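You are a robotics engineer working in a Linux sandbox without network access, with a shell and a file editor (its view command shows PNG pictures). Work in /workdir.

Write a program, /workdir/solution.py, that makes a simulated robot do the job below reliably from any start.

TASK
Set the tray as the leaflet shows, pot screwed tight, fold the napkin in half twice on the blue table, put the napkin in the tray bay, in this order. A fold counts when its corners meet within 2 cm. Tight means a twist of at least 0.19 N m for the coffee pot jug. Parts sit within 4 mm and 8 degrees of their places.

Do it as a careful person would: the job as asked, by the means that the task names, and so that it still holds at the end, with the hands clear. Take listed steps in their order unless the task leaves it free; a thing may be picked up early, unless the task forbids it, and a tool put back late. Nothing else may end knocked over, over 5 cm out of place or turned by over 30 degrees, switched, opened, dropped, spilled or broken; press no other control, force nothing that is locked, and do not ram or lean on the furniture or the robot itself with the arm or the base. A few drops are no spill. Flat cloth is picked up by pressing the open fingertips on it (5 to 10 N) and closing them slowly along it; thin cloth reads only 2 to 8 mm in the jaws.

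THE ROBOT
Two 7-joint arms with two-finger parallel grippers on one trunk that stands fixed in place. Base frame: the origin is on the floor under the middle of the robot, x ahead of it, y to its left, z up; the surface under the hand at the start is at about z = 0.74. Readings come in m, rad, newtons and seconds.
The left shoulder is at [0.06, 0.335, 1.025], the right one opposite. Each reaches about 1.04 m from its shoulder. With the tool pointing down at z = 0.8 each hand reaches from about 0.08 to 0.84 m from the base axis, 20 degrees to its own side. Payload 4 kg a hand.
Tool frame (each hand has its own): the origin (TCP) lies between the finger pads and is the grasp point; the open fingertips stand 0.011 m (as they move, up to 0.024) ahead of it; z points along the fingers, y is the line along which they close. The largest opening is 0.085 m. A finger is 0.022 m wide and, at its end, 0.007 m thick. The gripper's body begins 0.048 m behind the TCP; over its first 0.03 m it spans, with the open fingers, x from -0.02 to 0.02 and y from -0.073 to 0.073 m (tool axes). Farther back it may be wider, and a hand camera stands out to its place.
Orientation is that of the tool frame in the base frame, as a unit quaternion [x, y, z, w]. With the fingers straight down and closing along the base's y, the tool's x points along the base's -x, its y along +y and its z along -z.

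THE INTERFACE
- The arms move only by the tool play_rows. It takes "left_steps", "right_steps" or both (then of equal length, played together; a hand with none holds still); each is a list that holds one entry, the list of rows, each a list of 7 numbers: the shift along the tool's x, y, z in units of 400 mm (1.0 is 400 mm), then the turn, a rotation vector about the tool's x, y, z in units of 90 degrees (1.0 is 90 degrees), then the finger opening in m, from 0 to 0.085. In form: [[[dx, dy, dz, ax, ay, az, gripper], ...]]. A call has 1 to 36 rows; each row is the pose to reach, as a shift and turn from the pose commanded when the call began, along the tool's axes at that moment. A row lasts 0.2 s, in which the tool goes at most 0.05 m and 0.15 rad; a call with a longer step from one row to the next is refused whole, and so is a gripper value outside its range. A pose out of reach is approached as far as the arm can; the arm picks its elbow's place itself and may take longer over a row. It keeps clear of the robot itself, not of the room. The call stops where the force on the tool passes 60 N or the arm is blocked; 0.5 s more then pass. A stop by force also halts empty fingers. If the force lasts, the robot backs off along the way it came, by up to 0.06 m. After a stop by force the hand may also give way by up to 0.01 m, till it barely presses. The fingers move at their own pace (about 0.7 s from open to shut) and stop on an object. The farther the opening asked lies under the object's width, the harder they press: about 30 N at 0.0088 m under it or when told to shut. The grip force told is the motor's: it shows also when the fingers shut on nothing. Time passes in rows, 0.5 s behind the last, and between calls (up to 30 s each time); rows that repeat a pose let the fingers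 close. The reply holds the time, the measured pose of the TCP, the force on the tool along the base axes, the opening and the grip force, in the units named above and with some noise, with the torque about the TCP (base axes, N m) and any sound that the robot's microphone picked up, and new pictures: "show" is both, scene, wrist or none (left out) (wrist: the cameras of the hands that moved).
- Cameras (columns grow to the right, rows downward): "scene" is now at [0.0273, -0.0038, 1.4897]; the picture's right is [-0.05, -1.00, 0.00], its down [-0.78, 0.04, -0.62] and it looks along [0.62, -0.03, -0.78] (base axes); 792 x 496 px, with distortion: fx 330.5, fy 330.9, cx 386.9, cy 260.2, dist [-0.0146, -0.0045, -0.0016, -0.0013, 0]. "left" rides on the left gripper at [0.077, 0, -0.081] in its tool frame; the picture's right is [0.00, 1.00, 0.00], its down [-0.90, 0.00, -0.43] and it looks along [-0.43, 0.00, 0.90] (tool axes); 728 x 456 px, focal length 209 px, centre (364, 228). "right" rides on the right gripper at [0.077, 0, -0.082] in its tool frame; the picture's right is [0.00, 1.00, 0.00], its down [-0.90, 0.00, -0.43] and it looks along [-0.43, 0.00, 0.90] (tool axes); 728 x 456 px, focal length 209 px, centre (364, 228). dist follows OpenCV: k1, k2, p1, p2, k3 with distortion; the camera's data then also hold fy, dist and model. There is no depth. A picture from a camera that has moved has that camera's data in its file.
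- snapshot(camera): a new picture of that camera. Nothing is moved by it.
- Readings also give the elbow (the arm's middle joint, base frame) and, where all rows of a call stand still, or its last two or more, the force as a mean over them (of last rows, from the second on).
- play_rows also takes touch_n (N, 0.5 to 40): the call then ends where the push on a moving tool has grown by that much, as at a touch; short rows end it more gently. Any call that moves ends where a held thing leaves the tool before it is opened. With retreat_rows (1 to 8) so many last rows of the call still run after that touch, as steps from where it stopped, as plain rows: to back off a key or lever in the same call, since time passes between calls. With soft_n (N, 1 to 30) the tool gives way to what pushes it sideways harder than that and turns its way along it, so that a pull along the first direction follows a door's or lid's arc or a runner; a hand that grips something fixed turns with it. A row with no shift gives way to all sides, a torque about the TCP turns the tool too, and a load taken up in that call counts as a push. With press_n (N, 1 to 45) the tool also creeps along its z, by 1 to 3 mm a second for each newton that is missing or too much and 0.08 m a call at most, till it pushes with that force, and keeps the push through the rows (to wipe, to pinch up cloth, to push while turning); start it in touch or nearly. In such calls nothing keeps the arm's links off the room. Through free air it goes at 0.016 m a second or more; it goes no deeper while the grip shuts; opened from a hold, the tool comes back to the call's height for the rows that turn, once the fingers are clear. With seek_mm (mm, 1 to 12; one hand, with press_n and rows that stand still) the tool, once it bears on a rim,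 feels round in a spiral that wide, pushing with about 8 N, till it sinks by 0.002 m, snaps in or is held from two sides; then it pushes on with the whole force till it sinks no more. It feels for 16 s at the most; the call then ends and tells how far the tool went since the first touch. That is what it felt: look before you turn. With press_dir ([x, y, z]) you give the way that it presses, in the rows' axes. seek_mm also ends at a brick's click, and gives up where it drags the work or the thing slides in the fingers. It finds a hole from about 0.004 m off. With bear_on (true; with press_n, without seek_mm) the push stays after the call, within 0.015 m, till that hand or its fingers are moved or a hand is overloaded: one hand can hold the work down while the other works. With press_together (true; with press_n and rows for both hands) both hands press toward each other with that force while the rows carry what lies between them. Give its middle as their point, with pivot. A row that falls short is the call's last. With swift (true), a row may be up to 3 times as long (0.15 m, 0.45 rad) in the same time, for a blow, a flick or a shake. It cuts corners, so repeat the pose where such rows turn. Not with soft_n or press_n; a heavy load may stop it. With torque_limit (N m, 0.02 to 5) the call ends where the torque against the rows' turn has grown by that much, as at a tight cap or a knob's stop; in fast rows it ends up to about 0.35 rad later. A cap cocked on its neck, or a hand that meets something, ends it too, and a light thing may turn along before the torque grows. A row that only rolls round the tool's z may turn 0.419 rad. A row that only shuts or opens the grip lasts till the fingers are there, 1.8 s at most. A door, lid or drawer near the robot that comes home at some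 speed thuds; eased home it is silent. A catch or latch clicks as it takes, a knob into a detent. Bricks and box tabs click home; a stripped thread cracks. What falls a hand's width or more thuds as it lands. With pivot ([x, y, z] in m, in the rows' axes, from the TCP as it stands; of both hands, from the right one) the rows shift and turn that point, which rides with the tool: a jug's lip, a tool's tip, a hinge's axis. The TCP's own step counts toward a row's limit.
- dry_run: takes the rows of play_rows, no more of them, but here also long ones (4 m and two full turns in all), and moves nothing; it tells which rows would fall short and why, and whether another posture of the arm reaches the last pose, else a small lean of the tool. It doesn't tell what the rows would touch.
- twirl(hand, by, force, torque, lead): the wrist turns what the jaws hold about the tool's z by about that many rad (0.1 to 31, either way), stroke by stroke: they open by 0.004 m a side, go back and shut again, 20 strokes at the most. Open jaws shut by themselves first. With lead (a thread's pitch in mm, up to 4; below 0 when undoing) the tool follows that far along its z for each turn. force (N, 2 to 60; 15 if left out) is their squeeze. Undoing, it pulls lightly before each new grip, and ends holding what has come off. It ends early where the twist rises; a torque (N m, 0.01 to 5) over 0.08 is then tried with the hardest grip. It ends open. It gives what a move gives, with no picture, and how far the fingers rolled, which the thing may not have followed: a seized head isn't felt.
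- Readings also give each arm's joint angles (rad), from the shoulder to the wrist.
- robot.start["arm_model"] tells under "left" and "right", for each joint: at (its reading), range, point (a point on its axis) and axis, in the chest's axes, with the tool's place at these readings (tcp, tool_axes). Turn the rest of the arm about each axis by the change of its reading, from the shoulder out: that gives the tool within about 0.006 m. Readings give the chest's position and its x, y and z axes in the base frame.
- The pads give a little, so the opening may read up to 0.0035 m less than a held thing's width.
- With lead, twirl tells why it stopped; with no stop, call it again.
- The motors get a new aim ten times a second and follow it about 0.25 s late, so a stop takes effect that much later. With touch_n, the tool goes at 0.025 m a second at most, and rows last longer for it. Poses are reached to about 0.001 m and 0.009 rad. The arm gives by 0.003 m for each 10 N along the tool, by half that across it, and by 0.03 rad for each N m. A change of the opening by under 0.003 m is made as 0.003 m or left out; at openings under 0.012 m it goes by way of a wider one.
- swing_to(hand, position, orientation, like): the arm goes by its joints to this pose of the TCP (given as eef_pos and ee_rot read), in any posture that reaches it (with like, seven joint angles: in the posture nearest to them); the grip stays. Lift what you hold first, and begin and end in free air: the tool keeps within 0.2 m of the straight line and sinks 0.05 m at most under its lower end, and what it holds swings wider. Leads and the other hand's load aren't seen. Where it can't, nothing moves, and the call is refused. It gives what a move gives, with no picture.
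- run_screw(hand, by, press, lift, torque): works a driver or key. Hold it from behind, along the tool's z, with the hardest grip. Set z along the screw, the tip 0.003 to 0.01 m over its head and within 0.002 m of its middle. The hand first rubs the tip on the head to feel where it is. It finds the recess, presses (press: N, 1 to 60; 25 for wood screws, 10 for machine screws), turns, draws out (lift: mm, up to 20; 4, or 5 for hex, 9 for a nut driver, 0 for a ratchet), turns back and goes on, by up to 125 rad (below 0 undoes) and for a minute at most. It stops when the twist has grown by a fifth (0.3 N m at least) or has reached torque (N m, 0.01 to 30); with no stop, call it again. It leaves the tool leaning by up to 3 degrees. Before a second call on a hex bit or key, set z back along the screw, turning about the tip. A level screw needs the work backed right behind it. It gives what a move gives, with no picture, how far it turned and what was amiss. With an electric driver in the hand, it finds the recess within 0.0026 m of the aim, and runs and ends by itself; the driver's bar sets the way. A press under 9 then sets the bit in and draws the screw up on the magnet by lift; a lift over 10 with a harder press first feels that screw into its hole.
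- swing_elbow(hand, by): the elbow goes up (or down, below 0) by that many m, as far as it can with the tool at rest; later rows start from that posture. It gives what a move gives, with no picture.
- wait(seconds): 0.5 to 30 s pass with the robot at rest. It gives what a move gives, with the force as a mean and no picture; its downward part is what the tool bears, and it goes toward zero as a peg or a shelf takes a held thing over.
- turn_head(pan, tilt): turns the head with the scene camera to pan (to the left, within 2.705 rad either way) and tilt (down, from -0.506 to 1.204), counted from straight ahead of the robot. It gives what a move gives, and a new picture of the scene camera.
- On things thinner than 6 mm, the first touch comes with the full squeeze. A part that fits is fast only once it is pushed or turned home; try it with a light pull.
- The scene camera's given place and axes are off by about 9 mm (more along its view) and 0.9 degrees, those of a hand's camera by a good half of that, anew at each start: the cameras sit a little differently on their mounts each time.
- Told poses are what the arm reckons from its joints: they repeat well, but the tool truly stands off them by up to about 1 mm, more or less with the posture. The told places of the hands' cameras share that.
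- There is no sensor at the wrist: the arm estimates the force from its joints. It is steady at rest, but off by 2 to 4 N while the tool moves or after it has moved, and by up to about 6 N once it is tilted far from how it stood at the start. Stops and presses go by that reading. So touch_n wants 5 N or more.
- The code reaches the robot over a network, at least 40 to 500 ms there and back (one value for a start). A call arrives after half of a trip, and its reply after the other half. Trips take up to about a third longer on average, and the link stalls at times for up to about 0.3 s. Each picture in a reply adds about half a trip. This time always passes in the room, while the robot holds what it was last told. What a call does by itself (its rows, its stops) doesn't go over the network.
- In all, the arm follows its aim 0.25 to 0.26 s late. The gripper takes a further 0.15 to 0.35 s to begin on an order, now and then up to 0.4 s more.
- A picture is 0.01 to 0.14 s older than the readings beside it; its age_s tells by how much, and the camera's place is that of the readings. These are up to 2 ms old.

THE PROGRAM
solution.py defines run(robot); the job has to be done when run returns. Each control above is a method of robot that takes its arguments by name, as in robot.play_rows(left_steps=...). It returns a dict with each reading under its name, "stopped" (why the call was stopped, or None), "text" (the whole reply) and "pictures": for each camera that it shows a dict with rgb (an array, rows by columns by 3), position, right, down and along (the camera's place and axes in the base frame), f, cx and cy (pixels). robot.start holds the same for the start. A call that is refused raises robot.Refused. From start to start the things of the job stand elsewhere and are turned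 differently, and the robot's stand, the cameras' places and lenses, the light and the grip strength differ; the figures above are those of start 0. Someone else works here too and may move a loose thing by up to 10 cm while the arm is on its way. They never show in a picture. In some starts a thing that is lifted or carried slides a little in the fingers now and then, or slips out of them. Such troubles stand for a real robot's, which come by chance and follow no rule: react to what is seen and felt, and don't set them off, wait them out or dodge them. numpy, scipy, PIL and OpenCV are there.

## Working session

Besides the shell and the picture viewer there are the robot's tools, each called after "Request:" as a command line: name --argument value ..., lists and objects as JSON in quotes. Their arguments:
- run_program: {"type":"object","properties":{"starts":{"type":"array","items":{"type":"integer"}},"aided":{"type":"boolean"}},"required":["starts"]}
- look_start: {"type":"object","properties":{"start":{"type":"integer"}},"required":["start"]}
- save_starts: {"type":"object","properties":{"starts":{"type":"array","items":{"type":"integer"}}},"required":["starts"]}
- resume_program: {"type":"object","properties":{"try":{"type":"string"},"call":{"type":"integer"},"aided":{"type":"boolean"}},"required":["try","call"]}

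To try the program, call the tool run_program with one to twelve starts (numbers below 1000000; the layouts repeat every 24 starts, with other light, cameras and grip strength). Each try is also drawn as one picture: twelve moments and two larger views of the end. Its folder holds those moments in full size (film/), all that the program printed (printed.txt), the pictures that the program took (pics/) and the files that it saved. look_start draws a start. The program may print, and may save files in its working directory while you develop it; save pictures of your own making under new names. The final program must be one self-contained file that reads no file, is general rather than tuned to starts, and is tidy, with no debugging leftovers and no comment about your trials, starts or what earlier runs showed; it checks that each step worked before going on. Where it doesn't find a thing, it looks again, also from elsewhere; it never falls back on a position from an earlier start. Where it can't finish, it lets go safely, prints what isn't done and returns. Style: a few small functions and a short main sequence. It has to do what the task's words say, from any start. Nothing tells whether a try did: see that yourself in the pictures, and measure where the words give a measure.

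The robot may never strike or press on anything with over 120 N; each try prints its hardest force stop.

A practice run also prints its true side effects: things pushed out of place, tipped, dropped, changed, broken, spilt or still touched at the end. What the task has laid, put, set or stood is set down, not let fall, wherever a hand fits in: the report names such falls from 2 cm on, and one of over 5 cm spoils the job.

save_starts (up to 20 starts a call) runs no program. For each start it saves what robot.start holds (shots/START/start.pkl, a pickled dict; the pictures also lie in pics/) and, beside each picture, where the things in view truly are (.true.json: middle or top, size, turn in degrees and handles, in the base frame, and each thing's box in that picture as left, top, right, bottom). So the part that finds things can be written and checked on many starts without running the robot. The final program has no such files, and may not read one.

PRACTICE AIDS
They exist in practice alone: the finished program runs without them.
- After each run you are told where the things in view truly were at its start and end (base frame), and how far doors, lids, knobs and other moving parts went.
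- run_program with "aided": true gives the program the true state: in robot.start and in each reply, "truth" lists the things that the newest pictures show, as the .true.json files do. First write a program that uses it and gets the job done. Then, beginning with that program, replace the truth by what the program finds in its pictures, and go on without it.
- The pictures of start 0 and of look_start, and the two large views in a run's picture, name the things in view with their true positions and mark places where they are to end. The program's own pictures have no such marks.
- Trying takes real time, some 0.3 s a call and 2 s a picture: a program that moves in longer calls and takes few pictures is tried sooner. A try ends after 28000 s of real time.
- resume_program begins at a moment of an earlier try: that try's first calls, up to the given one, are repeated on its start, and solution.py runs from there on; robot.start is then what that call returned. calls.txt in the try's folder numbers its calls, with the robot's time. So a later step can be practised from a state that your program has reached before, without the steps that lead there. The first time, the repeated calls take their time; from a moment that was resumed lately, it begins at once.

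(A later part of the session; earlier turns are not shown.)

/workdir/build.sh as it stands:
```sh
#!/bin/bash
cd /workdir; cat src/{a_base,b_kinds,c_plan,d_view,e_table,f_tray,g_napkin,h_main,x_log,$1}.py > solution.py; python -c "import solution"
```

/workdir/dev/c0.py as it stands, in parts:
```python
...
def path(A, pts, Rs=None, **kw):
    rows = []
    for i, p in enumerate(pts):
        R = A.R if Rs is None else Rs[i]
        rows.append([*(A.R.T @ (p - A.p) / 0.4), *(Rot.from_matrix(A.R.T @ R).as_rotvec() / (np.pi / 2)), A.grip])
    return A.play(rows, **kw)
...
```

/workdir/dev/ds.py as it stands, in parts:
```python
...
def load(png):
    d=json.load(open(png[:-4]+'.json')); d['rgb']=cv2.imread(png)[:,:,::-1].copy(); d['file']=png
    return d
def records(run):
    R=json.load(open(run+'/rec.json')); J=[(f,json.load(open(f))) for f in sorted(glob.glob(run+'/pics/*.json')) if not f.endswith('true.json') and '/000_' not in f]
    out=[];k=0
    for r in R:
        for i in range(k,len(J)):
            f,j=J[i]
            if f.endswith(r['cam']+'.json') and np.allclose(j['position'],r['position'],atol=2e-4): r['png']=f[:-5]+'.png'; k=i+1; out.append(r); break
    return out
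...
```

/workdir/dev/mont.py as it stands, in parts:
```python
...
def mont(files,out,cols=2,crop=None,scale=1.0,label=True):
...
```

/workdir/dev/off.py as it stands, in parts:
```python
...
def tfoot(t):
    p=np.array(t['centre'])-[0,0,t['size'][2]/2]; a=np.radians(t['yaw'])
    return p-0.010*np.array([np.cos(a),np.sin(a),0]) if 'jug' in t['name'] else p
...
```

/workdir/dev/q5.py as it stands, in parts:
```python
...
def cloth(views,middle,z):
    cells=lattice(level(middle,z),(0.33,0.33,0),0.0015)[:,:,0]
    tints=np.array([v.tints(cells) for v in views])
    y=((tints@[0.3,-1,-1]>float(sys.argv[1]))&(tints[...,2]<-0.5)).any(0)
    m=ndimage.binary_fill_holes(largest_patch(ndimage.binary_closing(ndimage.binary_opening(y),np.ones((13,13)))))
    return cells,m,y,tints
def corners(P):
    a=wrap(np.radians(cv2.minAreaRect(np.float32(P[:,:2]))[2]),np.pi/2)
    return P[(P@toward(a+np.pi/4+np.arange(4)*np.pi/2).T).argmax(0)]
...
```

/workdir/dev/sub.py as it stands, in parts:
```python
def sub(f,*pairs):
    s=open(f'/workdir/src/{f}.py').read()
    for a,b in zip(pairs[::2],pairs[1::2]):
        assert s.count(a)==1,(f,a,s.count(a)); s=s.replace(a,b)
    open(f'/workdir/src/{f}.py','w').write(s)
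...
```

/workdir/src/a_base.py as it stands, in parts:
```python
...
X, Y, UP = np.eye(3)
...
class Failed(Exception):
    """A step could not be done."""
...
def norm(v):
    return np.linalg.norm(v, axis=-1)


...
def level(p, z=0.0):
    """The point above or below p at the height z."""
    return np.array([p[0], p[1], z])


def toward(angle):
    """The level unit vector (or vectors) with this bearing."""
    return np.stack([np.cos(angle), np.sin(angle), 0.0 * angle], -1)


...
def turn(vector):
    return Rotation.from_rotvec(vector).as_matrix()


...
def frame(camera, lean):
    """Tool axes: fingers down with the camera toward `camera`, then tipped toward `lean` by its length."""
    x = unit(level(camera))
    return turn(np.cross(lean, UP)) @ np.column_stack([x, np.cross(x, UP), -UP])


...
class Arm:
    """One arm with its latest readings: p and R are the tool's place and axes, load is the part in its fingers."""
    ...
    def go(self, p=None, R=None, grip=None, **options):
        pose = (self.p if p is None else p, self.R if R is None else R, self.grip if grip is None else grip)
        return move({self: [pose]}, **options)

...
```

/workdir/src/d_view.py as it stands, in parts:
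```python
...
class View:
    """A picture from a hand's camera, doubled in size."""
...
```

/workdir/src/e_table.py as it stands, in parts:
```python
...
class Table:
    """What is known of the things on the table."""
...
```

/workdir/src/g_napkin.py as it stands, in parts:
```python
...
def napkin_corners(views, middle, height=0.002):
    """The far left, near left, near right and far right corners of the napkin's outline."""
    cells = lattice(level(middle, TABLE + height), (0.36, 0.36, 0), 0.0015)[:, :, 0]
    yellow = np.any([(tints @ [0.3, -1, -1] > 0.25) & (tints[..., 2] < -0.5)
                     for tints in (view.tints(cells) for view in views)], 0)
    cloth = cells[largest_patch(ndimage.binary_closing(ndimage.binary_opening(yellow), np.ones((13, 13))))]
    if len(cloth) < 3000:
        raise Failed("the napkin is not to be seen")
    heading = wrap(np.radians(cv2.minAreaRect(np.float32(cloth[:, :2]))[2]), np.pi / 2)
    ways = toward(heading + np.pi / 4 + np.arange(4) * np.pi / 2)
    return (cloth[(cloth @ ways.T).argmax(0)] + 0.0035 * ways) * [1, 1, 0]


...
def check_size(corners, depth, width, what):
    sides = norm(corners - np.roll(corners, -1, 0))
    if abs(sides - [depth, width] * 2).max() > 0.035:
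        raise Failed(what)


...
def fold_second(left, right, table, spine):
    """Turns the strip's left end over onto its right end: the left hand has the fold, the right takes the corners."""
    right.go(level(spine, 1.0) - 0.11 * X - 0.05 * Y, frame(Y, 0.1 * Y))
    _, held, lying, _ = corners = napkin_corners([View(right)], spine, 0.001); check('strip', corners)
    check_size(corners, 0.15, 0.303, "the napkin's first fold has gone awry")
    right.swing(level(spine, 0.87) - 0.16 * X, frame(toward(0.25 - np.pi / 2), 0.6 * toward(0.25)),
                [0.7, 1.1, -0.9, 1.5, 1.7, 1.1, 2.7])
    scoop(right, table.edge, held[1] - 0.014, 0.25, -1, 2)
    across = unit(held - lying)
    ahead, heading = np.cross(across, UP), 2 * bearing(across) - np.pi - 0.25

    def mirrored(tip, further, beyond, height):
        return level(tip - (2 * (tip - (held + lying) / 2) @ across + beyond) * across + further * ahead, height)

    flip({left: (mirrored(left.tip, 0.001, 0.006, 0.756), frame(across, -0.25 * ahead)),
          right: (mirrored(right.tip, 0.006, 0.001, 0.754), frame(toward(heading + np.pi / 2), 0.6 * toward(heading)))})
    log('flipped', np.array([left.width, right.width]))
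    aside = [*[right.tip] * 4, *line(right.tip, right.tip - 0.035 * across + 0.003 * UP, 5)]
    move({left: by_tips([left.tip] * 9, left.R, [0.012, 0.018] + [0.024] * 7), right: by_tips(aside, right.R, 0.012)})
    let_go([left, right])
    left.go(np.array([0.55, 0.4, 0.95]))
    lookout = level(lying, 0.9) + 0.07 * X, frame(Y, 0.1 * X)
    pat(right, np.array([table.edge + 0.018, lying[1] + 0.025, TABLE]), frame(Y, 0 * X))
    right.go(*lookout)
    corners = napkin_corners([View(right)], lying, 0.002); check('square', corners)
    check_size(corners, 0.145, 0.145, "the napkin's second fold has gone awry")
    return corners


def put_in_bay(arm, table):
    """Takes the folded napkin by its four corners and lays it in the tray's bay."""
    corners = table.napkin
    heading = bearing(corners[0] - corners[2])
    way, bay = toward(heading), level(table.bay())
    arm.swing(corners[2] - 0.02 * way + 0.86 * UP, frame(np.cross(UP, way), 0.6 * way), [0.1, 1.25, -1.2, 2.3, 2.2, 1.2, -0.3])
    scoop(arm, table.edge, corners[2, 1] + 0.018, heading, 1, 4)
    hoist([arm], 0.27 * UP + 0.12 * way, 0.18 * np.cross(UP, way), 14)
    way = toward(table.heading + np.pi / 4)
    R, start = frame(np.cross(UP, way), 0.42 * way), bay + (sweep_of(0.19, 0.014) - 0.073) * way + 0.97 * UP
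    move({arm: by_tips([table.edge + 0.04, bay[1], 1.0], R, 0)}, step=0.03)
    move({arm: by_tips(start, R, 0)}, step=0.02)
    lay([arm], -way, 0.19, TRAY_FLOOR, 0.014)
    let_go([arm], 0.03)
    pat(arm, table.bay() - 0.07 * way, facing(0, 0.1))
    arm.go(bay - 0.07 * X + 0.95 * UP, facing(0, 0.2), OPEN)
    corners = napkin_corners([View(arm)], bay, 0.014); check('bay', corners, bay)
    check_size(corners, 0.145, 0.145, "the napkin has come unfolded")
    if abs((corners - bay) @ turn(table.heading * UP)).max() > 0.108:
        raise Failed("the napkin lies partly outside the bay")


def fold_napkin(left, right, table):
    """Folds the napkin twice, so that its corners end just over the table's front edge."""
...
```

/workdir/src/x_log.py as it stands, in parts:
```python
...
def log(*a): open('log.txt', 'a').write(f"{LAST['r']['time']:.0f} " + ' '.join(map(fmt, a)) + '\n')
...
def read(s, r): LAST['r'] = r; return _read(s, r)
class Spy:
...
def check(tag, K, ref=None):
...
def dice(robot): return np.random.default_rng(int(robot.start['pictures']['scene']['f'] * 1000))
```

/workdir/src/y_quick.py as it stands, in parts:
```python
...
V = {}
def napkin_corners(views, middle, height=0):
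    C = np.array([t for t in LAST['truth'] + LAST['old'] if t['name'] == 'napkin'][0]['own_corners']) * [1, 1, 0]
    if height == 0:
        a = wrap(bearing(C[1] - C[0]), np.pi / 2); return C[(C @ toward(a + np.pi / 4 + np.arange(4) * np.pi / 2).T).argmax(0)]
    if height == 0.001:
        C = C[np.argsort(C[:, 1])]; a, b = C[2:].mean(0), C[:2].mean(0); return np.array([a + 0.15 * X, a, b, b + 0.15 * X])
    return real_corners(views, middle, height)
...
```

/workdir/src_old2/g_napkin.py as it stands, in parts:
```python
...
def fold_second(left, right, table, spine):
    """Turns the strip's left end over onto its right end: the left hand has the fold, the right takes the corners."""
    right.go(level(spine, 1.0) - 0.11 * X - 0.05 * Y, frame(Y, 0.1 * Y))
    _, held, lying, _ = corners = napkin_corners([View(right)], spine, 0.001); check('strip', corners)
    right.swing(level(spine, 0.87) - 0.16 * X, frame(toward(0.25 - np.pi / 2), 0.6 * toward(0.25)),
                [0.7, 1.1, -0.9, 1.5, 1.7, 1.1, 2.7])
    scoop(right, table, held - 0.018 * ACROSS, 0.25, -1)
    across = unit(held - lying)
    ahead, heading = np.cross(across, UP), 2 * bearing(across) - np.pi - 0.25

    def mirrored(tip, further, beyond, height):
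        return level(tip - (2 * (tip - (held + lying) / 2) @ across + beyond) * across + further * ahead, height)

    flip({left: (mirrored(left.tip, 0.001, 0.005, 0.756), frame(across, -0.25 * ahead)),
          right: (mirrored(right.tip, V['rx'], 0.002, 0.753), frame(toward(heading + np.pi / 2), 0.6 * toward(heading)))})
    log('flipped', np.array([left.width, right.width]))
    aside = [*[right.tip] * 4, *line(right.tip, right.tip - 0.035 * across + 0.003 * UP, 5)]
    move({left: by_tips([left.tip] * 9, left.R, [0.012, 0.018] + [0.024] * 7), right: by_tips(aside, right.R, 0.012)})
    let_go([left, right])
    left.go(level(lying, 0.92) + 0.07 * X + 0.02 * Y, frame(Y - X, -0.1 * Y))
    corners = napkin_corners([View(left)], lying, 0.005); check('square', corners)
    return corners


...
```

```bash
cd /workdir && cat src/y_full.py src/y_quick.py; for s in 48 49 50 52 54 55 56 57; do echo "== $s"; grep -E "strip|square|bay|scooped|flipped|pat|pinch|NOT OK|stroke .* T .*rise -0.0[12]" runs/046_start$s/log.txt | cut -c1-230; done
```

```text
_run, _take = run, Table.take_stock
def take(s, views):
    r = _take(s, views); LAST['edge'] = getattr(s, 'edge', 0); log('stock', r, LAST['edge'] - s.tray[0] + 0.265); return r
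Table.take_stock = take
def run(robot): _run(Spy(robot))
real_corners = napkin_corners
V = {}
def napkin_corners(views, middle, height=0):
    C = np.array([t for t in LAST['truth'] + LAST['old'] if t['name'] == 'napkin'][0]['own_corners']) * [1, 1, 0]
    if height == 0:
        a = wrap(bearing(C[1] - C[0]), np.pi / 2); return C[(C @ toward(a + np.pi / 4 + np.arange(4) * np.pi / 2).T).argmax(0)]
    if height == 0.001:
        C = C[np.argsort(C[:, 1])]; a, b = C[2:].mean(0), C[:2].mean(0); return np.array([a + 0.15 * X, a, b, b + 0.15 * X])
    return real_corners(views, middle, height)
def run(robot):
    V.update(VARIANTS[dice(robot).integers(len(VARIANTS))]);  T = LAST['old'] = robot.start['truth']
    robot = Spy(robot); left, right = Arm(robot, 'left'), Arm(robot, 'right')
    table = Table.__new__(Table); table.tray = level([t for t in T if t['name'] == 'coffee tray'][0]['centre'], TRAY_FLOOR); table.heading = 0; table.fixed = []
    table.edge = LAST['edge'] = table.tray[0] - 0.265; table.napkin = napkin_corners(0, 0)
    table.parts = [Part(k, tfoot(t)) for k in KINDS for t in T if t['name'] == TRUE[k.name]]
    spine = np.array([table.edge + 0.114, 0.16, 0])
    try:
        spots = edge_pinches(left, right, table.napkin)
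        for arm, (spot, R) in spots.items(): arm.swing(spot + 0.9 * UP + 0.02 * arm.side * Y, R, POSTURE[:6] + [0.8])
        for arm in spots: fit_pads([View(arm)], 0.014)
        if not pinch(edge_pinches(left, right, napkin_corners(0, 0))): raise Failed('pinch')
        fold_first(left, right, spine)
        table.napkin = fold_second(left, right, table, spine)
        put_in_bay(right, table)
    except Failed as e: print('FAILED', e)
VARIANTS = [dict()]
== 48
262 stroke 0.25 1.153 -0.7807 w 0.072 F [-7.3 -0.1 16.4] T [-0.01 -0.07 0.83] 0.86 rise -0.0205
264 NOT OK right [-1.4 -2.2 -16.5] [0.22 1.04 -0.22 0.72 0.2 1.16 -0.02] None
275 stroke 0.25 1.153 -0.7741 w 0.07 F [-4.1 0.2 16.3] T [-0.22 0.07 0.8] 0.65 rise -0.0231
278 NOT OK right [-1 -1.6 -16] [0.23 1.04 -0.18 0.71 0.15 1.16 0.01] None
494 pinch [2 2]
511 strip top-low R[-3 5 4] L[-7 6 1] over[18 21 13 20] z[-11 -7 -5 -4] seen-mean R[5 -2] L[-3 -1] sides[130 303 146 306]
529 scooped [2]
537 flipped [2 2]
552 pat [0.4 -0.1 2.9] [0.5 1.8 3.3]
555 square S=21 x[-5 -7 3 10] y[0 5 -6 0] z[-8 -3 8 7] over[19] seen-mean[2 -6] sides[153 155 142 155] top 0.766 
567 scooped [3.2]
571 NOT OK right [1.6 2 -8.2] [0.18 0.92 -1.41 1.21 1.16 1.33 0.94] None
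599 pat [0.5 -0.4 4.4] [-0.4 0.9 4.1]
603 bay S=15 x[0 -6 0 7] y[5 3 -10 3] z[7 8 7 11] over[-192] seen-mean[0 -6] sides[145 155 139 145] top 0.767 [75 55 -70 72 -73 -83 65 -90]
== 49
226 stroke 0.05 1.133 -0.7748 w 0.0705 F [-3.7 -1.4 17.2] T [0 0 0.49] 0.38 rise -0.0242
229 NOT OK right [-1.6 -1.4 -16.8] [0.24 1.09 -0.28 0.6 0.25 1.43 -0.06] None
240 stroke 0.05 0.4965 -0.7855 w 0.0708 F [-2.3 -3.7 17.7] T [-0.17 0.17 0.52] 0.55 rise -0.023
242 NOT OK right [-2.2 1.6 -18.1] [0.3 1.1 -0.13 0.57 0.14 1.45 -0.67] None
440 pinch [4.8 3.3]
456 strip top-low R[-3 4 5] L[-5 5 2] over[16 19 14 19] z[-9 -4 -7 -5] seen-mean R[0 1] L[-3 -1] sides[129 300 151 306]
471 scooped [2.1]
479 flipped [2.1 2.4]
493 pat [0.8 0.9 3.3] [-0.5 -1.7 2.3]
496 square S=14 x[-1 -2 -4 7] y[-3 1 5 -2] z[-7 -2 5 5] over[19] seen-mean[-1 1] sides[160 145 150 143] top 0.776 
507 scooped [4.5]
534 pat [0.5 0.5 4.8] [-0.7 -0.2 4.5]
537 bay S=12 x[4 -5 -3 6] y[1 2 0 -2] z[7 7 9 11] over[-198] seen-mean[-3 1] sides[137 142 125 137] top 0.782 [55 55 -82 59 -71 -82 54 -82]
== 50
232 stroke 0 1.325 -0.7798 w 0.0694 F [-6.1 -1.5 17.9] T [0.07 0.07 0.33] 0.36 rise -0.0234
235 NOT OK right [0.1 -1.3 -16.7] [0.3 1.06 -0.36 0.69 0.32 1.44 -0] None
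246 stroke 0 0.6396 -0.7777 w 0.0704 F [-4.1 -3.2 17.1] T [-0.42 0.29 0.56] 0.57 rise -0.0233
249 NOT OK right [-2.1 -0.1 -16.8] [0.35 1.04 -0.21 0.7 0.17 1.42 -0.64] None
431 pinch [3.2 1.9]
448 strip top-low R[-4 6 4] L[-7 5 3] over[17 21 14 21] z[-8 -4 -6 -3] seen-mean R[2 0] L[-2 0] sides[130 302 151 304]
464 scooped [1.9]
472 flipped [1.9 1.9]
488 pat [-0.3 -0.5 2.9] [-1 -0.9 3.2]
491 square S=13 x[-1 -4 -1 6] y[-2 3 -3 1] z[-6 -2 -2 5] over[19] seen-mean[1 0] sides[153 148 148 149] top 0.773 
504 scooped [3.5]
530 pat [0.3 -0.2 4.1] [-0.4 -0.9 2.6]
534 bay S=11 x[4 -4 -2 4] y[2 1 -6 4] z[7 7 9 14] over[-196] seen-mean[1 -4] sides[147 150 137 129] top 0.772 [65 61 -82 61 -68 -88 67 -68]
== 52
246 stroke 0 1.474 -0.7778 w 0.0712 F [-6.1 -2.7 17.3] T [0.17 0.1 0.65] 0.71 rise -0.0233
249 NOT OK right [-0.6 -1.3 -16.2] [0.06 0.99 -0.56 0.91 0.47 1.35 0.18] None
262 stroke 0 1.475 -0.7819 w 0.0695 F [-6.8 -2.6 20.5] T [0.11 0.22 0.53] 0.49 rise -0.0234
265 NOT OK right [-0.4 -1 -16.4] [0.07 0.98 -0.52 0.91 0.44 1.35 0.19] None
487 pinch [2.7 3.6]
504 strip top-low R[-5 4 2] L[-12 5 1] over[17 22 3 15] z[-6 -4 1 2] seen-mean R[-2 2] L[-5 2] sides[127 304 151 308]
521 scooped [2.1]
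530 flipped [2.1 2.1]
550 pat [0.3 -0.4 3.1] [0 -1.7 3.2]
553 square S=17 x[1 -3 -5 8] y[-3 1 -2 3] z[-4 -5 -6 4] over[22] seen-mean[-4 1] sides[157 148 152 154] top 0.762 
566 scooped [3.2]
596 pat [-0.1 -0.1 4.1] [-1.4 -2 4.6]
600 bay S=15 x[4 -5 -6 5] y[1 -1 -5 5] z[7 7 7 10] over[-195] seen-mean[-4 -3] sides[145 147 142 138] top 0.768 [52 67 -93 55 -74 -91 66 -70]
== 54
207 stroke 0 1.455 -0.7777 w 0.074 F [-7.1 -1.6 17] T [0.05 -0.04 0.6] 0.68 rise -0.0217
209 NOT OK right [-0.8 -0.8 -15.6] [0.17 1.12 -0.32 0.55 0.28 1.52 0.32] None
218 stroke 0 1.456 -0.7721 w 0.0712 F [-9.5 -5.9 18.6] T [0.79 -0.09 0.46] 0.58 rise -0.0232
220 NOT OK right [0 -0.3 -15.4] [0.19 1.11 -0.26 0.55 0.24 1.51 0.33] None
297 NOT OK right [-0.081 -0.161 0] [-0.35 0.61 -0.56 2.05 0.97 0.41 -0.97] stopped in row 7 (right hand): the held thing left the tool; the commanded pose is now the measured one
== 55
228 stroke 0.1 1.289 -0.7811 w 0.0701 F [-4 0.5 17.2] T [-0.05 0.2 0.43] 0.44 rise -0.0225
230 NOT OK right [-0.8 -1.9 -15.3] [0.3 1.11 -0.32 0.56 0.28 1.4 0.02] None
240 stroke 0.1 1.29 -0.779 w 0.0713 F [-4.2 1.7 17.1] T [-0.67 0.13 0.42] 0.41 rise -0.0233
243 NOT OK right [-1.2 -1.6 -17.8] [0.31 1.11 -0.26 0.56 0.22 1.4 0.04] None
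426 pinch [3.6 3.6]
441 strip top-low R[-6 7 3] L[-6 7 1] over[15 21 14 20] z[-9 -6 -7 -6] seen-mean R[7 -3] L[0 1] sides[128 307 145 309]
457 scooped [1.9]
464 flipped [1.9 1.9]
478 pat [0.4 -0.6 3.2] [1.6 0.5 2.5]
481 square S=20 x[-3 -8 3 9] y[1 7 -6 -1] z[-6 -2 -1 5] over[17] seen-mean[3 -4] sides[157 151 142 149] top 0.761 
492 scooped [3.6]
519 pat [-0 -0.4 4.2] [1.4 0.9 3.8]
522 bay S=16 x[-1 -7 0 7] y[5 5 -10 1] z[7 7 7 11] over[-195] seen-mean[2 -6] sides[148 138 134 117] top 0.778 [79 47 -68 52 -72 -86 61 -69]
== 56
55 NOT OK right [0.099 0.074 0.001] [0.23 1.12 -0.49 0.94 0.7 0.6 -0.36] stopped in row 9 (right hand): the held thing left the tool; the commanded pose is now the measured one
245 stroke 0.1 1.34 -0.7742 w 0.07 F [-8.4 -0.2 16.6] T [0.1 0.29 0.7] 0.7 rise -0.0235
248 NOT OK right [0.5 -2.2 -17.8] [0.31 1.1 -0.25 0.57 0.22 1.4 0.09] None
257 stroke 0.1 1.225 -0.7762 w 0.07 F [-5.4 -2.6 17.8] T [-0.17 -0.04 0.65] 0.57 rise -0.023
260 NOT OK right [-1.8 -0.3 -17.5] [0.34 1.09 -0.18 0.58 0.16 1.39 -0.01] None
469 pinch [2.4 3.5]
486 strip top-low R[-6 7 0] L[-5 8 4] over[12 18 14 19] z[-3 -3 -7 -3] seen-mean R[2 -7] L[-3 -3] sides[126 307 147 308]
502 scooped [2.4]
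509 flipped [2 3.3]
524 pat [0.3 -0 2.7] [-2.6 1.8 1.6]
527 square S=20 x[-2 -8 4 7] y[1 9 -8 -3] z[-3 -1 -2 5] over[12] seen-mean[1 -6] sides[152 148 135 146] top 0.763 
539 scooped [3.3]
566 pat [-0.2 -0.5 3.8] [-0.2 0.7 2.7]
569 bay S=22 x[0 -8 1 8] y[5 9 -12 -3] z[7 7 7 12] over[-193] seen-mean[0 -8] sides[146 143 136 143] top 0.768 [78 52 -68 58 -70 -85 65 -91]
== 57
260 stroke 0.1 1.293 -0.7841 w 0.0703 F [-6.6 -2.3 18.9] T [0.1 0.04 0.46] 0.49 rise -0.0223
262 NOT OK right [-0.8 0.4 -16.7] [0.32 1.12 -0.26 0.54 0.23 1.42 0.04] None
274 stroke 0.1 1.293 -0.7804 w 0.0703 F [-6.4 -3.4 18.2] T [0 0.14 0.56] 0.57 rise -0.0232
277 NOT OK right [-0.8 -0.5 -17.3] [0.33 1.1 -0.21 0.57 0.18 1.39 0.05] None
484 pinch [3.3 1.9]
500 strip top-low R[-3 8 4] L[-2 9 3] over[17 20 12 14] z[-9 -5 -4 -1] seen-mean R[3 -1] L[-2 4] sides[123 306 146 300]
518 scooped [2.2]
527 flipped [1.9 3]
542 pat [0.4 0.2 3] [1.1 0 3.1]
546 square S=21 x[-1 -4 -2 6] y[-5 3 -6 6] z[-6 -1 3 11] over[19] seen-mean[-2 -3] sides[163 153 150 134] top 0.781 
558 scooped [3.3]
587 pat [-0.1 -0.3 4.3] [1.8 -0.7 3.6]
590 bay S=15 x[5 -4 -2 1] y[-2 1 -7 8] z[7 7 10 13] over[-192] seen-mean[2 -4] sides[150 151 136 108] top 0.786 [59 49 -90 65 -73 -85 61 -59]
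```

```bash
cd /workdir && tail -32 runs/046_start54/log.txt | cut -c1-220; ls runs/046_start54 runs/046_start54/pics | head -30; cat dev/off.py dev/ds.py dev/q2.py
```

```text
264     ERR find sugar bowl [0.2 -0.9 -1.3] tilt 0 0 true-tray [66 62 0.5] tray [0.7 -1 0]
264 off sugar bowl [-0.5 -0.8 -0.8]
269   fit bowl lid 0.4444
269     ERR find bowl lid [-0.4 -0.4 0] tilt 0 0 true-tray [-98 313 -5.5] tray [0.7 -1 0]
275 grip bowl lid lean 0.3 h 0.5236 1.047 w -0.0005 True
280   held bowl lid 0.4115 [5 -7.8 0] tray 0.2346
280     ERR find_held bowl lid [0.3 -1.9 -1.2] tilt 0 0 true-tray [67 64 48.5] tray [0.7 -0.8 0]
284 down bowl lid high -0.0008 F [-1.6 -2 1.4] True
286   fit bowl lid 0.4948
286     ERR find bowl lid [0.5 -0.2 0.6] tilt 0 0 true-tray [66 63 29.5] tray [0.7 -0.8 0]
286 off bowl lid [0.1 1.2 1.1]
292   fit cup 0.6262
292     ERR find cup [0.1 -0.7 0] tilt 0 0 true-tray [-173 -78 -5.5] tray [0.7 -0.8 0]
296 grip cup lean 0.3 h -0.1745 0.3491 w -0.0025 True
297 NOT OK right [-0.081 -0.161 0] [-0.35 0.61 -0.56 2.05 0.97 0.41 -0.97] stopped in row 7 (right hand): the held thing left the tool; the commanded pose is now the measured one
307   search cup 0.084 [0.479 -0.208 0.74]
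318   search cup 0.3288 [0.531 -0.543 0.746]
318   fit cup 0.553
318     ERR search cup [0.4 -0.4 0.3] tilt 0 0 true-tray [-140 -246 -5.5] tray [0.7 -0.8 0]
318 off cup [-0.079 -0.394 -0.005]
323   fit cup 0.6786
323     ERR find cup [0.2 -0.5 0.3] tilt 0 0 true-tray [-140 -246 -5.5] tray [0.7 -0.8 0]
327 grip cup lean 0.3 h -0.3491 0.3491 w -0.0005 True
333   held cup 0.5191 [-5.2 5.5 0] tray 0.2974
333     ERR find_held cup [-0.1 -0.6 0] tilt 0 0 true-tray [-61 147 26.5] tray [0.2 0.3 0]
337 down cup high 0.0005 F [0.4 -2.6 3.4] True
339   fit cup 0.6582
339     ERR find cup [-0.4 -0.2 0.3] tilt 0 0 true-tray [-61 149 0.5] tray [0.2 0.3 0]
339 off cup [-0.4 0.3 0.8]
345   fit cup 0.0466
352   search cup 0.0349 [0.404 -0.584 0.746]
363   search cup 0.0469 [0.363 -0.349 0.74]
runs/046_start54:
calls.txt
film
film.png
log.txt
pics
printed.txt
rec.json
solution.py

runs/046_start54/pics:
000_left.json
000_left.png
000_right.json
000_right.png
000_scene.json
000_scene.png
005_left.json
005_left.png
006_right.json
006_right.png
008_left.json
008_left.png
009_right.json
009_right.png
012_left.json
012_left.png
013_right.json
013_right.png
015_left.json
"""offline harness: runs src code on recorded pictures"""
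import sys,pickle; sys.path.insert(0,'/workdir/dev')
from ds import *; from mont import mont
def src(*names):
    g={}
    for n in names: exec(compile(open(f'/workdir/src/{n}.py').read(),n,'exec'),g)
    return g
class FakeArm:
    def __init__(s,name): s.name=name; s.shift,s.twist=np.zeros((2,3)); s.robot=s; s.side=1 if name=='left' else -1
    def snapshot(s,camera): return {'pictures':{camera:s.pic}}
    def at(s,r): s.pic=load(r['png']); s.p=np.array(r['p']); s.R=np.array(r['R']); s.width=r['w']; return s
NAMES={'coffee pot boiler':'boiler','coffee funnel':'funnel','filter gasket':'gasket','coffee pot jug':'jug','coffee pot lid':'pot lid','blue sugar bowl':'sugar bowl','sugar bowl lid':'bowl lid','demitasse':'cup'}
def tfoot(t):
    p=np.array(t['centre'])-[0,0,t['size'][2]/2]; a=np.radians(t['yaw'])
    return p-0.010*np.array([np.cos(a),np.sin(a),0]) if 'jug' in t['name'] else p
def tparts(r): return [(NAMES[t['name']],tfoot(t),t) for t in r['truth'] if t['name'] in NAMES]
def arms(run):
    A={n:FakeArm(n) for n in('left','right')}
    f=run+'/cal.pkl'
    if os.path.exists(f):
        for n,m in pickle.load(open(f,'rb')).items(): A[n].shift,A[n].twist=m
    return A
def mm(x,d=0): return '['+' '.join(f'{v*1e3:.{d}f}' for v in np.ravel(x))+']'
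"""dataset: recorded snapshots with truth"""
import json,glob,cv2,numpy as np,os
def load(png):
    d=json.load(open(png[:-4]+'.json')); d['rgb']=cv2.imread(png)[:,:,::-1].copy(); d['file']=png
    return d
def records(run):
    R=json.load(open(run+'/rec.json')); J=[(f,json.load(open(f))) for f in sorted(glob.glob(run+'/pics/*.json')) if not f.endswith('true.json') and '/000_' not in f]
    out=[];k=0
    for r in R:
        for i in range(k,len(J)):
            f,j=J[i]
            if f.endswith(r['cam']+'.json') and np.allclose(j['position'],r['position'],atol=2e-4): r['png']=f[:-5]+'.png'; k=i+1; out.append(r); break
    return out
RUNS=sorted(glob.glob('runs/03[89]_start*')+glob.glob('runs/040_start*'))
if __name__=='__main__':
    for r in RUNS: R=records(r); print(r,len(R),len(json.load(open(r+'/rec.json'))))
    print(open(R[0]['png'][:-4]+'.json').read()); print(R[0]['truth'][0]); print([ (r['tag'],r['png'][-13:-10]) for r in R])
from off import *; import time
G=src('a_base','b_kinds','c_plan','d_view','e_table','f_tray','g_napkin'); G['log']=lambda *a:None; G['LAST']={'truth':[]}; globals().update(G)
for run in RUNS[4+int(sys.argv[1])::int(sys.argv[2])]:
    A=arms(run); R=[r for r in records(run) if r['tag']=='survey']; P={}; TT={}
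    for r in R:
        for n,f,t in tparts(r): P[n,round(f[0],2),round(f[1],2)]=f,t
        for t in r['truth']: TT[t['name']]=t
    V=[View(A[r['cam']].at(r)) for r in R]; t0=time.time(); T=Table.__new__(Table); ok=T.take_stock(V); s=f"{run[5:]} {ok} {time.time()-t0:.0f}s"
    tr=np.array(TT['coffee tray']['centre']); s+=f" tray{mm((T.tray-tr)[:2],1)} {np.degrees(wrap(T.heading)):.1f}"
    if ok: s+=f" edge{mm(T.edge-tr[0]+.265,1)}"
    for p in T.parts:
        f,t=min([v for k,v in P.items() if k[0]==p.kind.name],key=lambda v:norm(v[0]-p.foot)); s+=f" {p.kind.name[:3]}{mm(p.foot-f)}"
        if p.handle is not None: s+=f"h{np.degrees(wrap(p.handle-np.radians(t['yaw']))):.0f}"
    print(s,flush=True)
    arm=Arm.__new__(Arm); arm.shoulder=np.array([.06,-.335,1.025]); t0=time.time()
    print([np.round(plan_grips(arm,p,T.ring(r)+z*UP,T.posts(p)),2).tolist() for p,r,z in zip(T.parts,[0,0,0,0,0,1,1,2,3],[0,.016,.06,.06,.12,0,.03,0,0])],round(time.time()-t0,1))
```

```bash
cd /workdir && python - <<'E'
import sys; sys.path.insert(0,'dev')
from off import *
R=records('runs/046_start54')
for r in R:
    if r['t']>285: print(r['tag'],round(r['t']),r['png'][-13:],np.round(r['p'],3),[(np.round(tfoot(t),3).tolist(),t['tilt']) for t in r['truth'] if t['name']=='demitasse'])
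E
cat dev/mont.py
```

```text
find 286 172_right.png [ 0.734 -0.241  0.868] [([0.497, -0.378, 0.74], 0), ([0.53, -0.546, 0.74], 0)]
find 292 174_right.png [ 0.493 -0.377  0.842] [([0.497, -0.378, 0.74], 0), ([0.53, -0.546, 0.74], 0)]
look_around 302 182_right.png [ 0.504 -0.417  0.941] [([0.527, -0.301, 0.74], 73), ([0.53, -0.546, 0.74], 0)]
look_around 304 184_right.png [ 0.495 -0.217  0.938] [([0.527, -0.301, 0.74], 73), ([0.53, -0.546, 0.74], 0)]
look_around 307 186_right.png [ 0.499 -0.316  0.94 ] [([0.527, -0.301, 0.74], 73), ([0.53, -0.546, 0.74], 0)]
look_around 310 188_right.png [ 0.507 -0.517  1.04 ] [([0.527, -0.301, 0.74], 73), ([0.53, -0.546, 0.74], 0)]
look_around 314 191_right.png [ 0.49  -0.116  1.04 ] [([0.527, -0.301, 0.74], 73), ([0.53, -0.546, 0.74], 0)]
look_around 318 193_right.png [ 0.5   -0.317  1.04 ] [([0.527, -0.301, 0.74], 73), ([0.53, -0.546, 0.74], 0)]
find 323 195_right.png [ 0.526 -0.545  0.842] [([0.527, -0.301, 0.74], 73), ([0.53, -0.546, 0.74], 0)]
find_held 333 201_right.png [ 0.605 -0.154  0.824] [([0.527, -0.301, 0.74], 73), ([0.609, -0.153, 0.772], 0)]
find 339 206_right.png [ 0.606 -0.152  0.847] [([0.527, -0.301, 0.74], 73), ([0.609, -0.151, 0.746], 0)]
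find 345 208_right.png [ 0.528 -0.546  0.84 ] [([0.527, -0.301, 0.74], 73), ([0.609, -0.151, 0.746], 0)]
look_around 347 210_right.png [ 0.462 -0.625  0.94 ] [([0.527, -0.301, 0.74], 73), ([0.609, -0.151, 0.746], 0)]
look_around 350 213_right.png [ 0.545 -0.443  0.94 ] [([0.527, -0.301, 0.74], 73), ([0.609, -0.151, 0.746], 0)]
look_around 352 215_right.png [ 0.503 -0.534  0.94 ] [([0.527, -0.301, 0.74], 73), ([0.609, -0.151, 0.746], 0)]
look_around 356 217_right.png [ 0.422 -0.717  1.04 ] [([0.527, -0.301, 0.74], 73), ([0.609, -0.151, 0.746], 0)]
look_around 360 219_right.png [ 0.586 -0.352  1.04 ] [([0.527, -0.301, 0.74], 73), ([0.609, -0.151, 0.746], 0)]
look_around 363 221_right.png [ 0.503 -0.535  1.04 ] [([0.527, -0.301, 0.74], 73), ([0.609, -0.151, 0.746], 0)]
import sys,cv2,numpy as np
def mont(files,out,cols=2,crop=None,scale=1.0,label=True):
    import os; files=[f for f in files if not isinstance(f,str) or os.path.exists(f)]
    ims=[]
    for f in files:
        im=cv2.imread(f) if isinstance(f,str) else f
        if crop: im=im[crop[1]:crop[3],crop[0]:crop[2]]
        if scale!=1: im=cv2.resize(im,None,fx=scale,fy=scale,interpolation=cv2.INTER_CUBIC if scale>1 else cv2.INTER_AREA)
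        im=im.copy()
        if label and isinstance(f,str): cv2.putText(im,f[-32:],(3,12),0,0.42,(0,255,255),1)
        ims.append(im)
    h=max(i.shape[0] for i in ims);w=max(i.shape[1] for i in ims)
    rows=(len(ims)+cols-1)//cols
    M=np.zeros((rows*h,cols*w,3),np.uint8)
    for k,i in enumerate(ims): M[k//cols*h:k//cols*h+i.shape[0],k%cols*w:k%cols*w+i.shape[1]]=i
    cv2.imwrite(out,M)
if __name__=='__main__':
    import argparse
    a=argparse.ArgumentParser();a.add_argument('out');a.add_argument('files',nargs='+');a.add_argument('-c',type=int,default=2);a.add_argument('-s',type=float,default=1);a.add_argument('--crop')
    a=a.parse_args();mont(a.files,a.out,a.c,[int(x) for x in a.crop.split(',')] if a.crop else None,a.s)
```

```bash
cd /workdir && rm -f v/m.png; python dev/mont.py v/m.png runs/046_start54/pics/{182,184,186,193}_right.png -c 2
```

```text
(no output)
```

View /workdir/v/m.png

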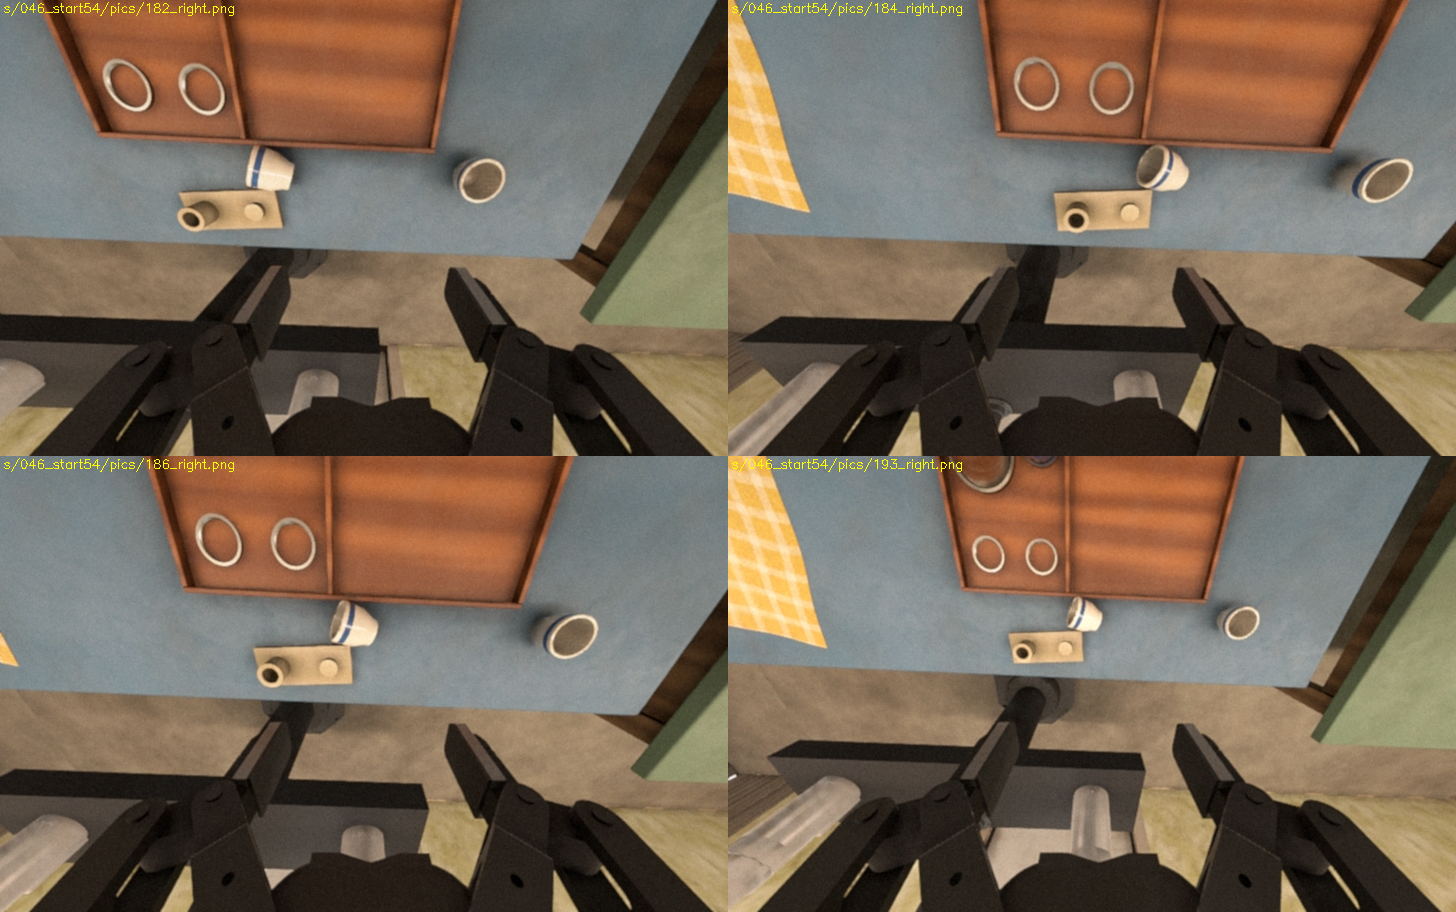

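```bash
cd /workdir
python - <<'E'
import sys,json,glob; sys.path.insert(0,'dev')
from off import *
for run in sorted(glob.glob('runs/04[0-6]_start*')+glob.glob('runs/03[89]_start*')):
    if not os.path.exists(run+'/rec.json'): continue
    R=json.load(open(run+'/rec.json'))
    if len(R)<25: continue
    last={}; ev=[]
    tray=None
    for r in R:
        for t in r['truth']:
            n=t['name']
            if n=='coffee tray': tray=np.array(t['centre'])
            if n=='demitasse': continue
            c=np.array(t.get('centre',[0,0,0]))
            if n in last and 0.012<np.linalg.norm((c-last[n])[:2]) and abs(c[2]-last[n][2])<0.003 and not (tray is not None and n!='coffee tray' and abs(c[0]-tray[0])<.11 and abs(c[1]-tray[1])<.19): ev.append(f"{n}@{r['t']:.0f}:{r['tag']}:{np.linalg.norm(c-last[n])*1e3:.0f}")
            last[n]=c
    sl=[l.split()[0] for l in open(run+'/log.txt') if 'left the tool' in l] if os.path.exists(run+'/log.txt') else []
    print(run[5:],ev,'slip',sl)
E
```

```text
Traceback (most recent call last):
  File "<stdin>", line 15, in <module>
KeyError: 't'
```

```bash
cd /workdir && python - <<'E'
import sys,json,glob; sys.path.insert(0,'dev')
from off import *
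F=[]
for run in sorted(glob.glob('runs/046_start*')):
    R=[r for r in records(run) if r['tag']=='fold_second']
    if R: F.append(R[0]['png'])
print(F)
mont([F[0],F[4],F[5],F[3]],'v/m.png',2)
E
```

```text
['runs/046_start48/pics/262_right.png', 'runs/046_start49/pics/257_right.png', 'runs/046_start50/pics/240_right.png', 'runs/046_start52/pics/246_right.png', 'runs/046_start55/pics/256_right.png', 'runs/046_start56/pics/281_right.png', 'runs/046_start57/pics/255_right.png']
```

View /workdir/v/m.png

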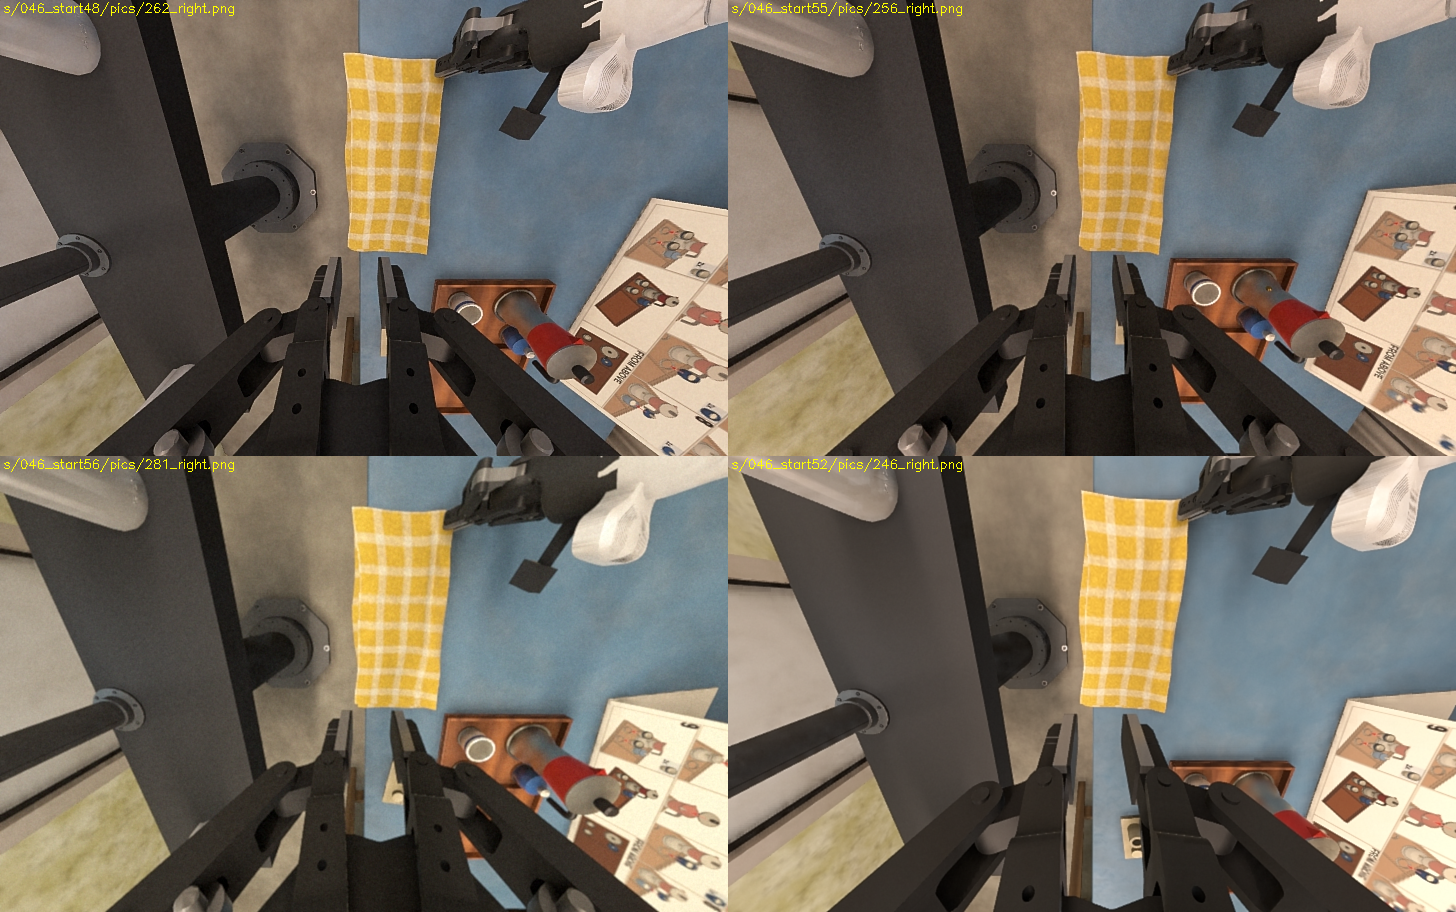

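```bash
cd /workdir && python - <<'E'
import sys,json,glob; sys.path.insert(0,'dev')
from off import *
for run in sorted(glob.glob('runs/04[0-6]_start*')+glob.glob('runs/03[89]_start*')):
    if not os.path.exists(run+'/rec.json'): continue
    R=json.load(open(run+'/rec.json'))
    if len(R)<25: continue
    last={}; ev=[]
    tray=None
    for k,r in enumerate(R):
        for t in r['truth']:
            n=t['name']
            if n=='coffee tray': tray=np.array(t['centre'])
            if n=='demitasse': continue
            c=np.array(t.get('centre',[0,0,0]))
            if n in last and 0.012<np.linalg.norm((c-last[n])[:2]) and abs(c[2]-last[n][2])<0.003 and not (tray is not None and n!='coffee tray' and abs(c[0]-tray[0])<.11 and abs(c[1]-tray[1])<.19): ev.append(f"{n}@{k}:{r['tag'][:6]}:{np.linalg.norm(c-last[n])*1e3:.0f}")
            last[n]=c
    sl=[l.split()[0] for l in open(run+'/log.txt') if 'left the tool' in l] if os.path.exists(run+'/log.txt') else []
    print(run[5:],ev,'slip',sl)
E
cat dev/sub.py
```

```text
038_start0 ['coffee pot boiler@11:held b:33'] slip []
038_start2 [] slip []
039_start0 [] slip []
039_start10 [] slip []
039_start13 [] slip []
039_start2 ['coffee pot jug@27:find j:20', 'coffee pot jug@29:find j:22', 'coffee pot jug@46:find j:16'] slip []
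039_start3 [] slip []
039_start9 [] slip []
040_start1 [] slip []
040_start11 [] slip []
040_start12 [] slip []
040_start14 [] slip []
040_start15 [] slip []
040_start16 ['coffee pot boiler@10:find b:74'] slip []
040_start17 [] slip []
040_start4 [] slip []
040_start5 [] slip []
040_start6 [] slip []
040_start7 [] slip []
040_start8 [] slip []
041_start100 [] slip []
041_start101 [] slip []
041_start96 [] slip ['350']
041_start97 [] slip []
041_start98 [] slip []
046_start48 ['napkin@48:take_n:133', 'napkin@52:fold_s:127'] slip []
046_start49 ['coffee pot boiler@12:find:59', 'napkin@53:take_n:157', 'napkin@57:fold_s:127'] slip []
046_start50 ['napkin@52:fold_s:255'] slip []
046_start52 ['napkin@51:fold_s:162'] slip []
046_start54 [] slip ['297']
046_start55 ['napkin@48:take_n:212', 'napkin@52:fold_s:125'] slip []
046_start56 ['coffee pot boiler@13:look_a:97', 'napkin@54:take_n:219', 'napkin@58:fold_s:124'] slip ['55']
046_start57 ['napkin@46:take_n:217', 'napkin@50:fold_s:126'] slip []
def sub(f,*pairs):
    s=open(f'/workdir/src/{f}.py').read()
    for a,b in zip(pairs[::2],pairs[1::2]):
        assert s.count(a)==1,(f,a,s.count(a)); s=s.replace(a,b)
    open(f'/workdir/src/{f}.py','w').write(s)
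def swap(f,start,end,new):
    s=open(f'/workdir/src/{f}.py').read(); a=s.index(start); b=s.index(end,a+1) if end else len(s)
    open(f'/workdir/src/{f}.py','w').write(s[:a]+new+s[b:])
```

```bash
cd /workdir && python - <<'E'
import sys; sys.path.insert(0,'dev')
from sub import *
sub('g_napkin',
'''    ways = toward(heading + np.pi / 4 + np.arange(4) * np.pi / 2)
    return (cloth[(cloth @ ways.T).argmax(0)] + 0.0035 * ways) * [1, 1, 0]
''','''    corners = []
    for ways in toward(heading + np.pi / 2 * np.add.outer(range(4), [0, 1])):
        spans = cloth @ ways.T
        near = abs(spans - spans[spans.sum(1).argmax()]).max(1) < 0.025
        corners.append((spans[near].max(0) + 0.0005) @ ways)
    return np.array(corners)
''',
'''    right.go(level(spine, 1.0) - 0.11 * X - 0.05 * Y, frame(Y, 0.1 * Y))
    _, held, lying, _ = corners = napkin_corners([View(right)], spine, 0.001); check('strip', corners)
    check_size(corners, 0.15, 0.303, "the napkin's first fold has gone awry")
''','''    ends = []
    for aside in (-0.205, 0.065):
        right.go(level(spine, 0.88) - 0.115 * X + aside * Y, frame(Y, 0.25 * Y))
        ends.append(napkin_corners([View(right)], spine, 0.001))
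    _, held, lying, _ = corners = np.r_[ends[1][:2], ends[0][2:]]; check('strip', corners)
    check_size(corners, 0.14, 0.303, "the napkin's first fold has gone awry")
''',
'held[1] - 0.014','held[1] - 0.017',
'''mirrored(left.tip, 0.001, 0.006, 0.756)''','''mirrored(left.tip, 0.001, 0.005, 0.756)''',
'''mirrored(right.tip, 0.006, 0.001, 0.754)''','''mirrored(right.tip, 0.005, -0.001, 0.754)''',
'''    check_size(corners, 0.145, 0.145, "the napkin has come unfolded")
    if abs((corners - bay) @ turn(table.heading * UP)).max() > 0.108:
        raise Failed("the napkin lies partly outside the bay")
''','''    if abs((corners - bay) @ turn(table.heading * UP)).max() > 0.11:
        raise Failed("the napkin does not lie within the bay")
''')
open('src/y_quick.py','w').write('''V = {}
def run(robot):
    V.update(VARIANTS[dice(robot).integers(len(VARIANTS))]); print(V, end=' ')
    robot = Spy(robot); left, right = Arm(robot, 'left'), Arm(robot, 'right')
    try:
        table = Table(left, right)
        fold_napkin(left, right, table)
        put_in_bay(right, table)
    except Failed as e: print('FAILED', e)
VARIANTS = [dict()]
''')
s=open('src/x_log.py').read(); print(s[-420:])
E
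./build.sh y_quick
```

```text
]; D = C - C.mean(0)
        log(f"{tag} S={S} x{mm(D[:, 0])} y{mm(D[:, 1])} z{mm(C[:, 2] - TABLE)} over{mm(xe - C[:, 0].mean())} seen-mean{mm((K[2] - C.mean(0))[:2])} sides{sides} top {t[0]['top_z']}", mm((K - ref)[:, :2]) if ref is not None else '')
        print(tag, S, LAST['g'] if tag == 'square' else '', end=' | ')
def dice(robot): return np.random.default_rng(int(robot.start['pictures']['scene']['f'] * 1000))
```

```bash
cd /workdir && sed -i "s/        table = Table(left, right)/        table = Table(left, right); LAST['edge'] = table.edge/" src/y_quick.py && ./build.sh y_quick && tail -12 solution.py
```

```text
        print(tag, S, LAST['g'] if tag == 'square' else '', end=' | ')
def dice(robot): return np.random.default_rng(int(robot.start['pictures']['scene']['f'] * 1000))
V = {}
def run(robot):
    V.update(VARIANTS[dice(robot).integers(len(VARIANTS))]); print(V, end=' ')
    robot = Spy(robot); left, right = Arm(robot, 'left'), Arm(robot, 'right')
    try:
        table = Table(left, right); LAST['edge'] = table.edge
        fold_napkin(left, right, table)
        put_in_bay(right, table)
    except Failed as e: print('FAILED', e)
VARIANTS = [dict()]
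```

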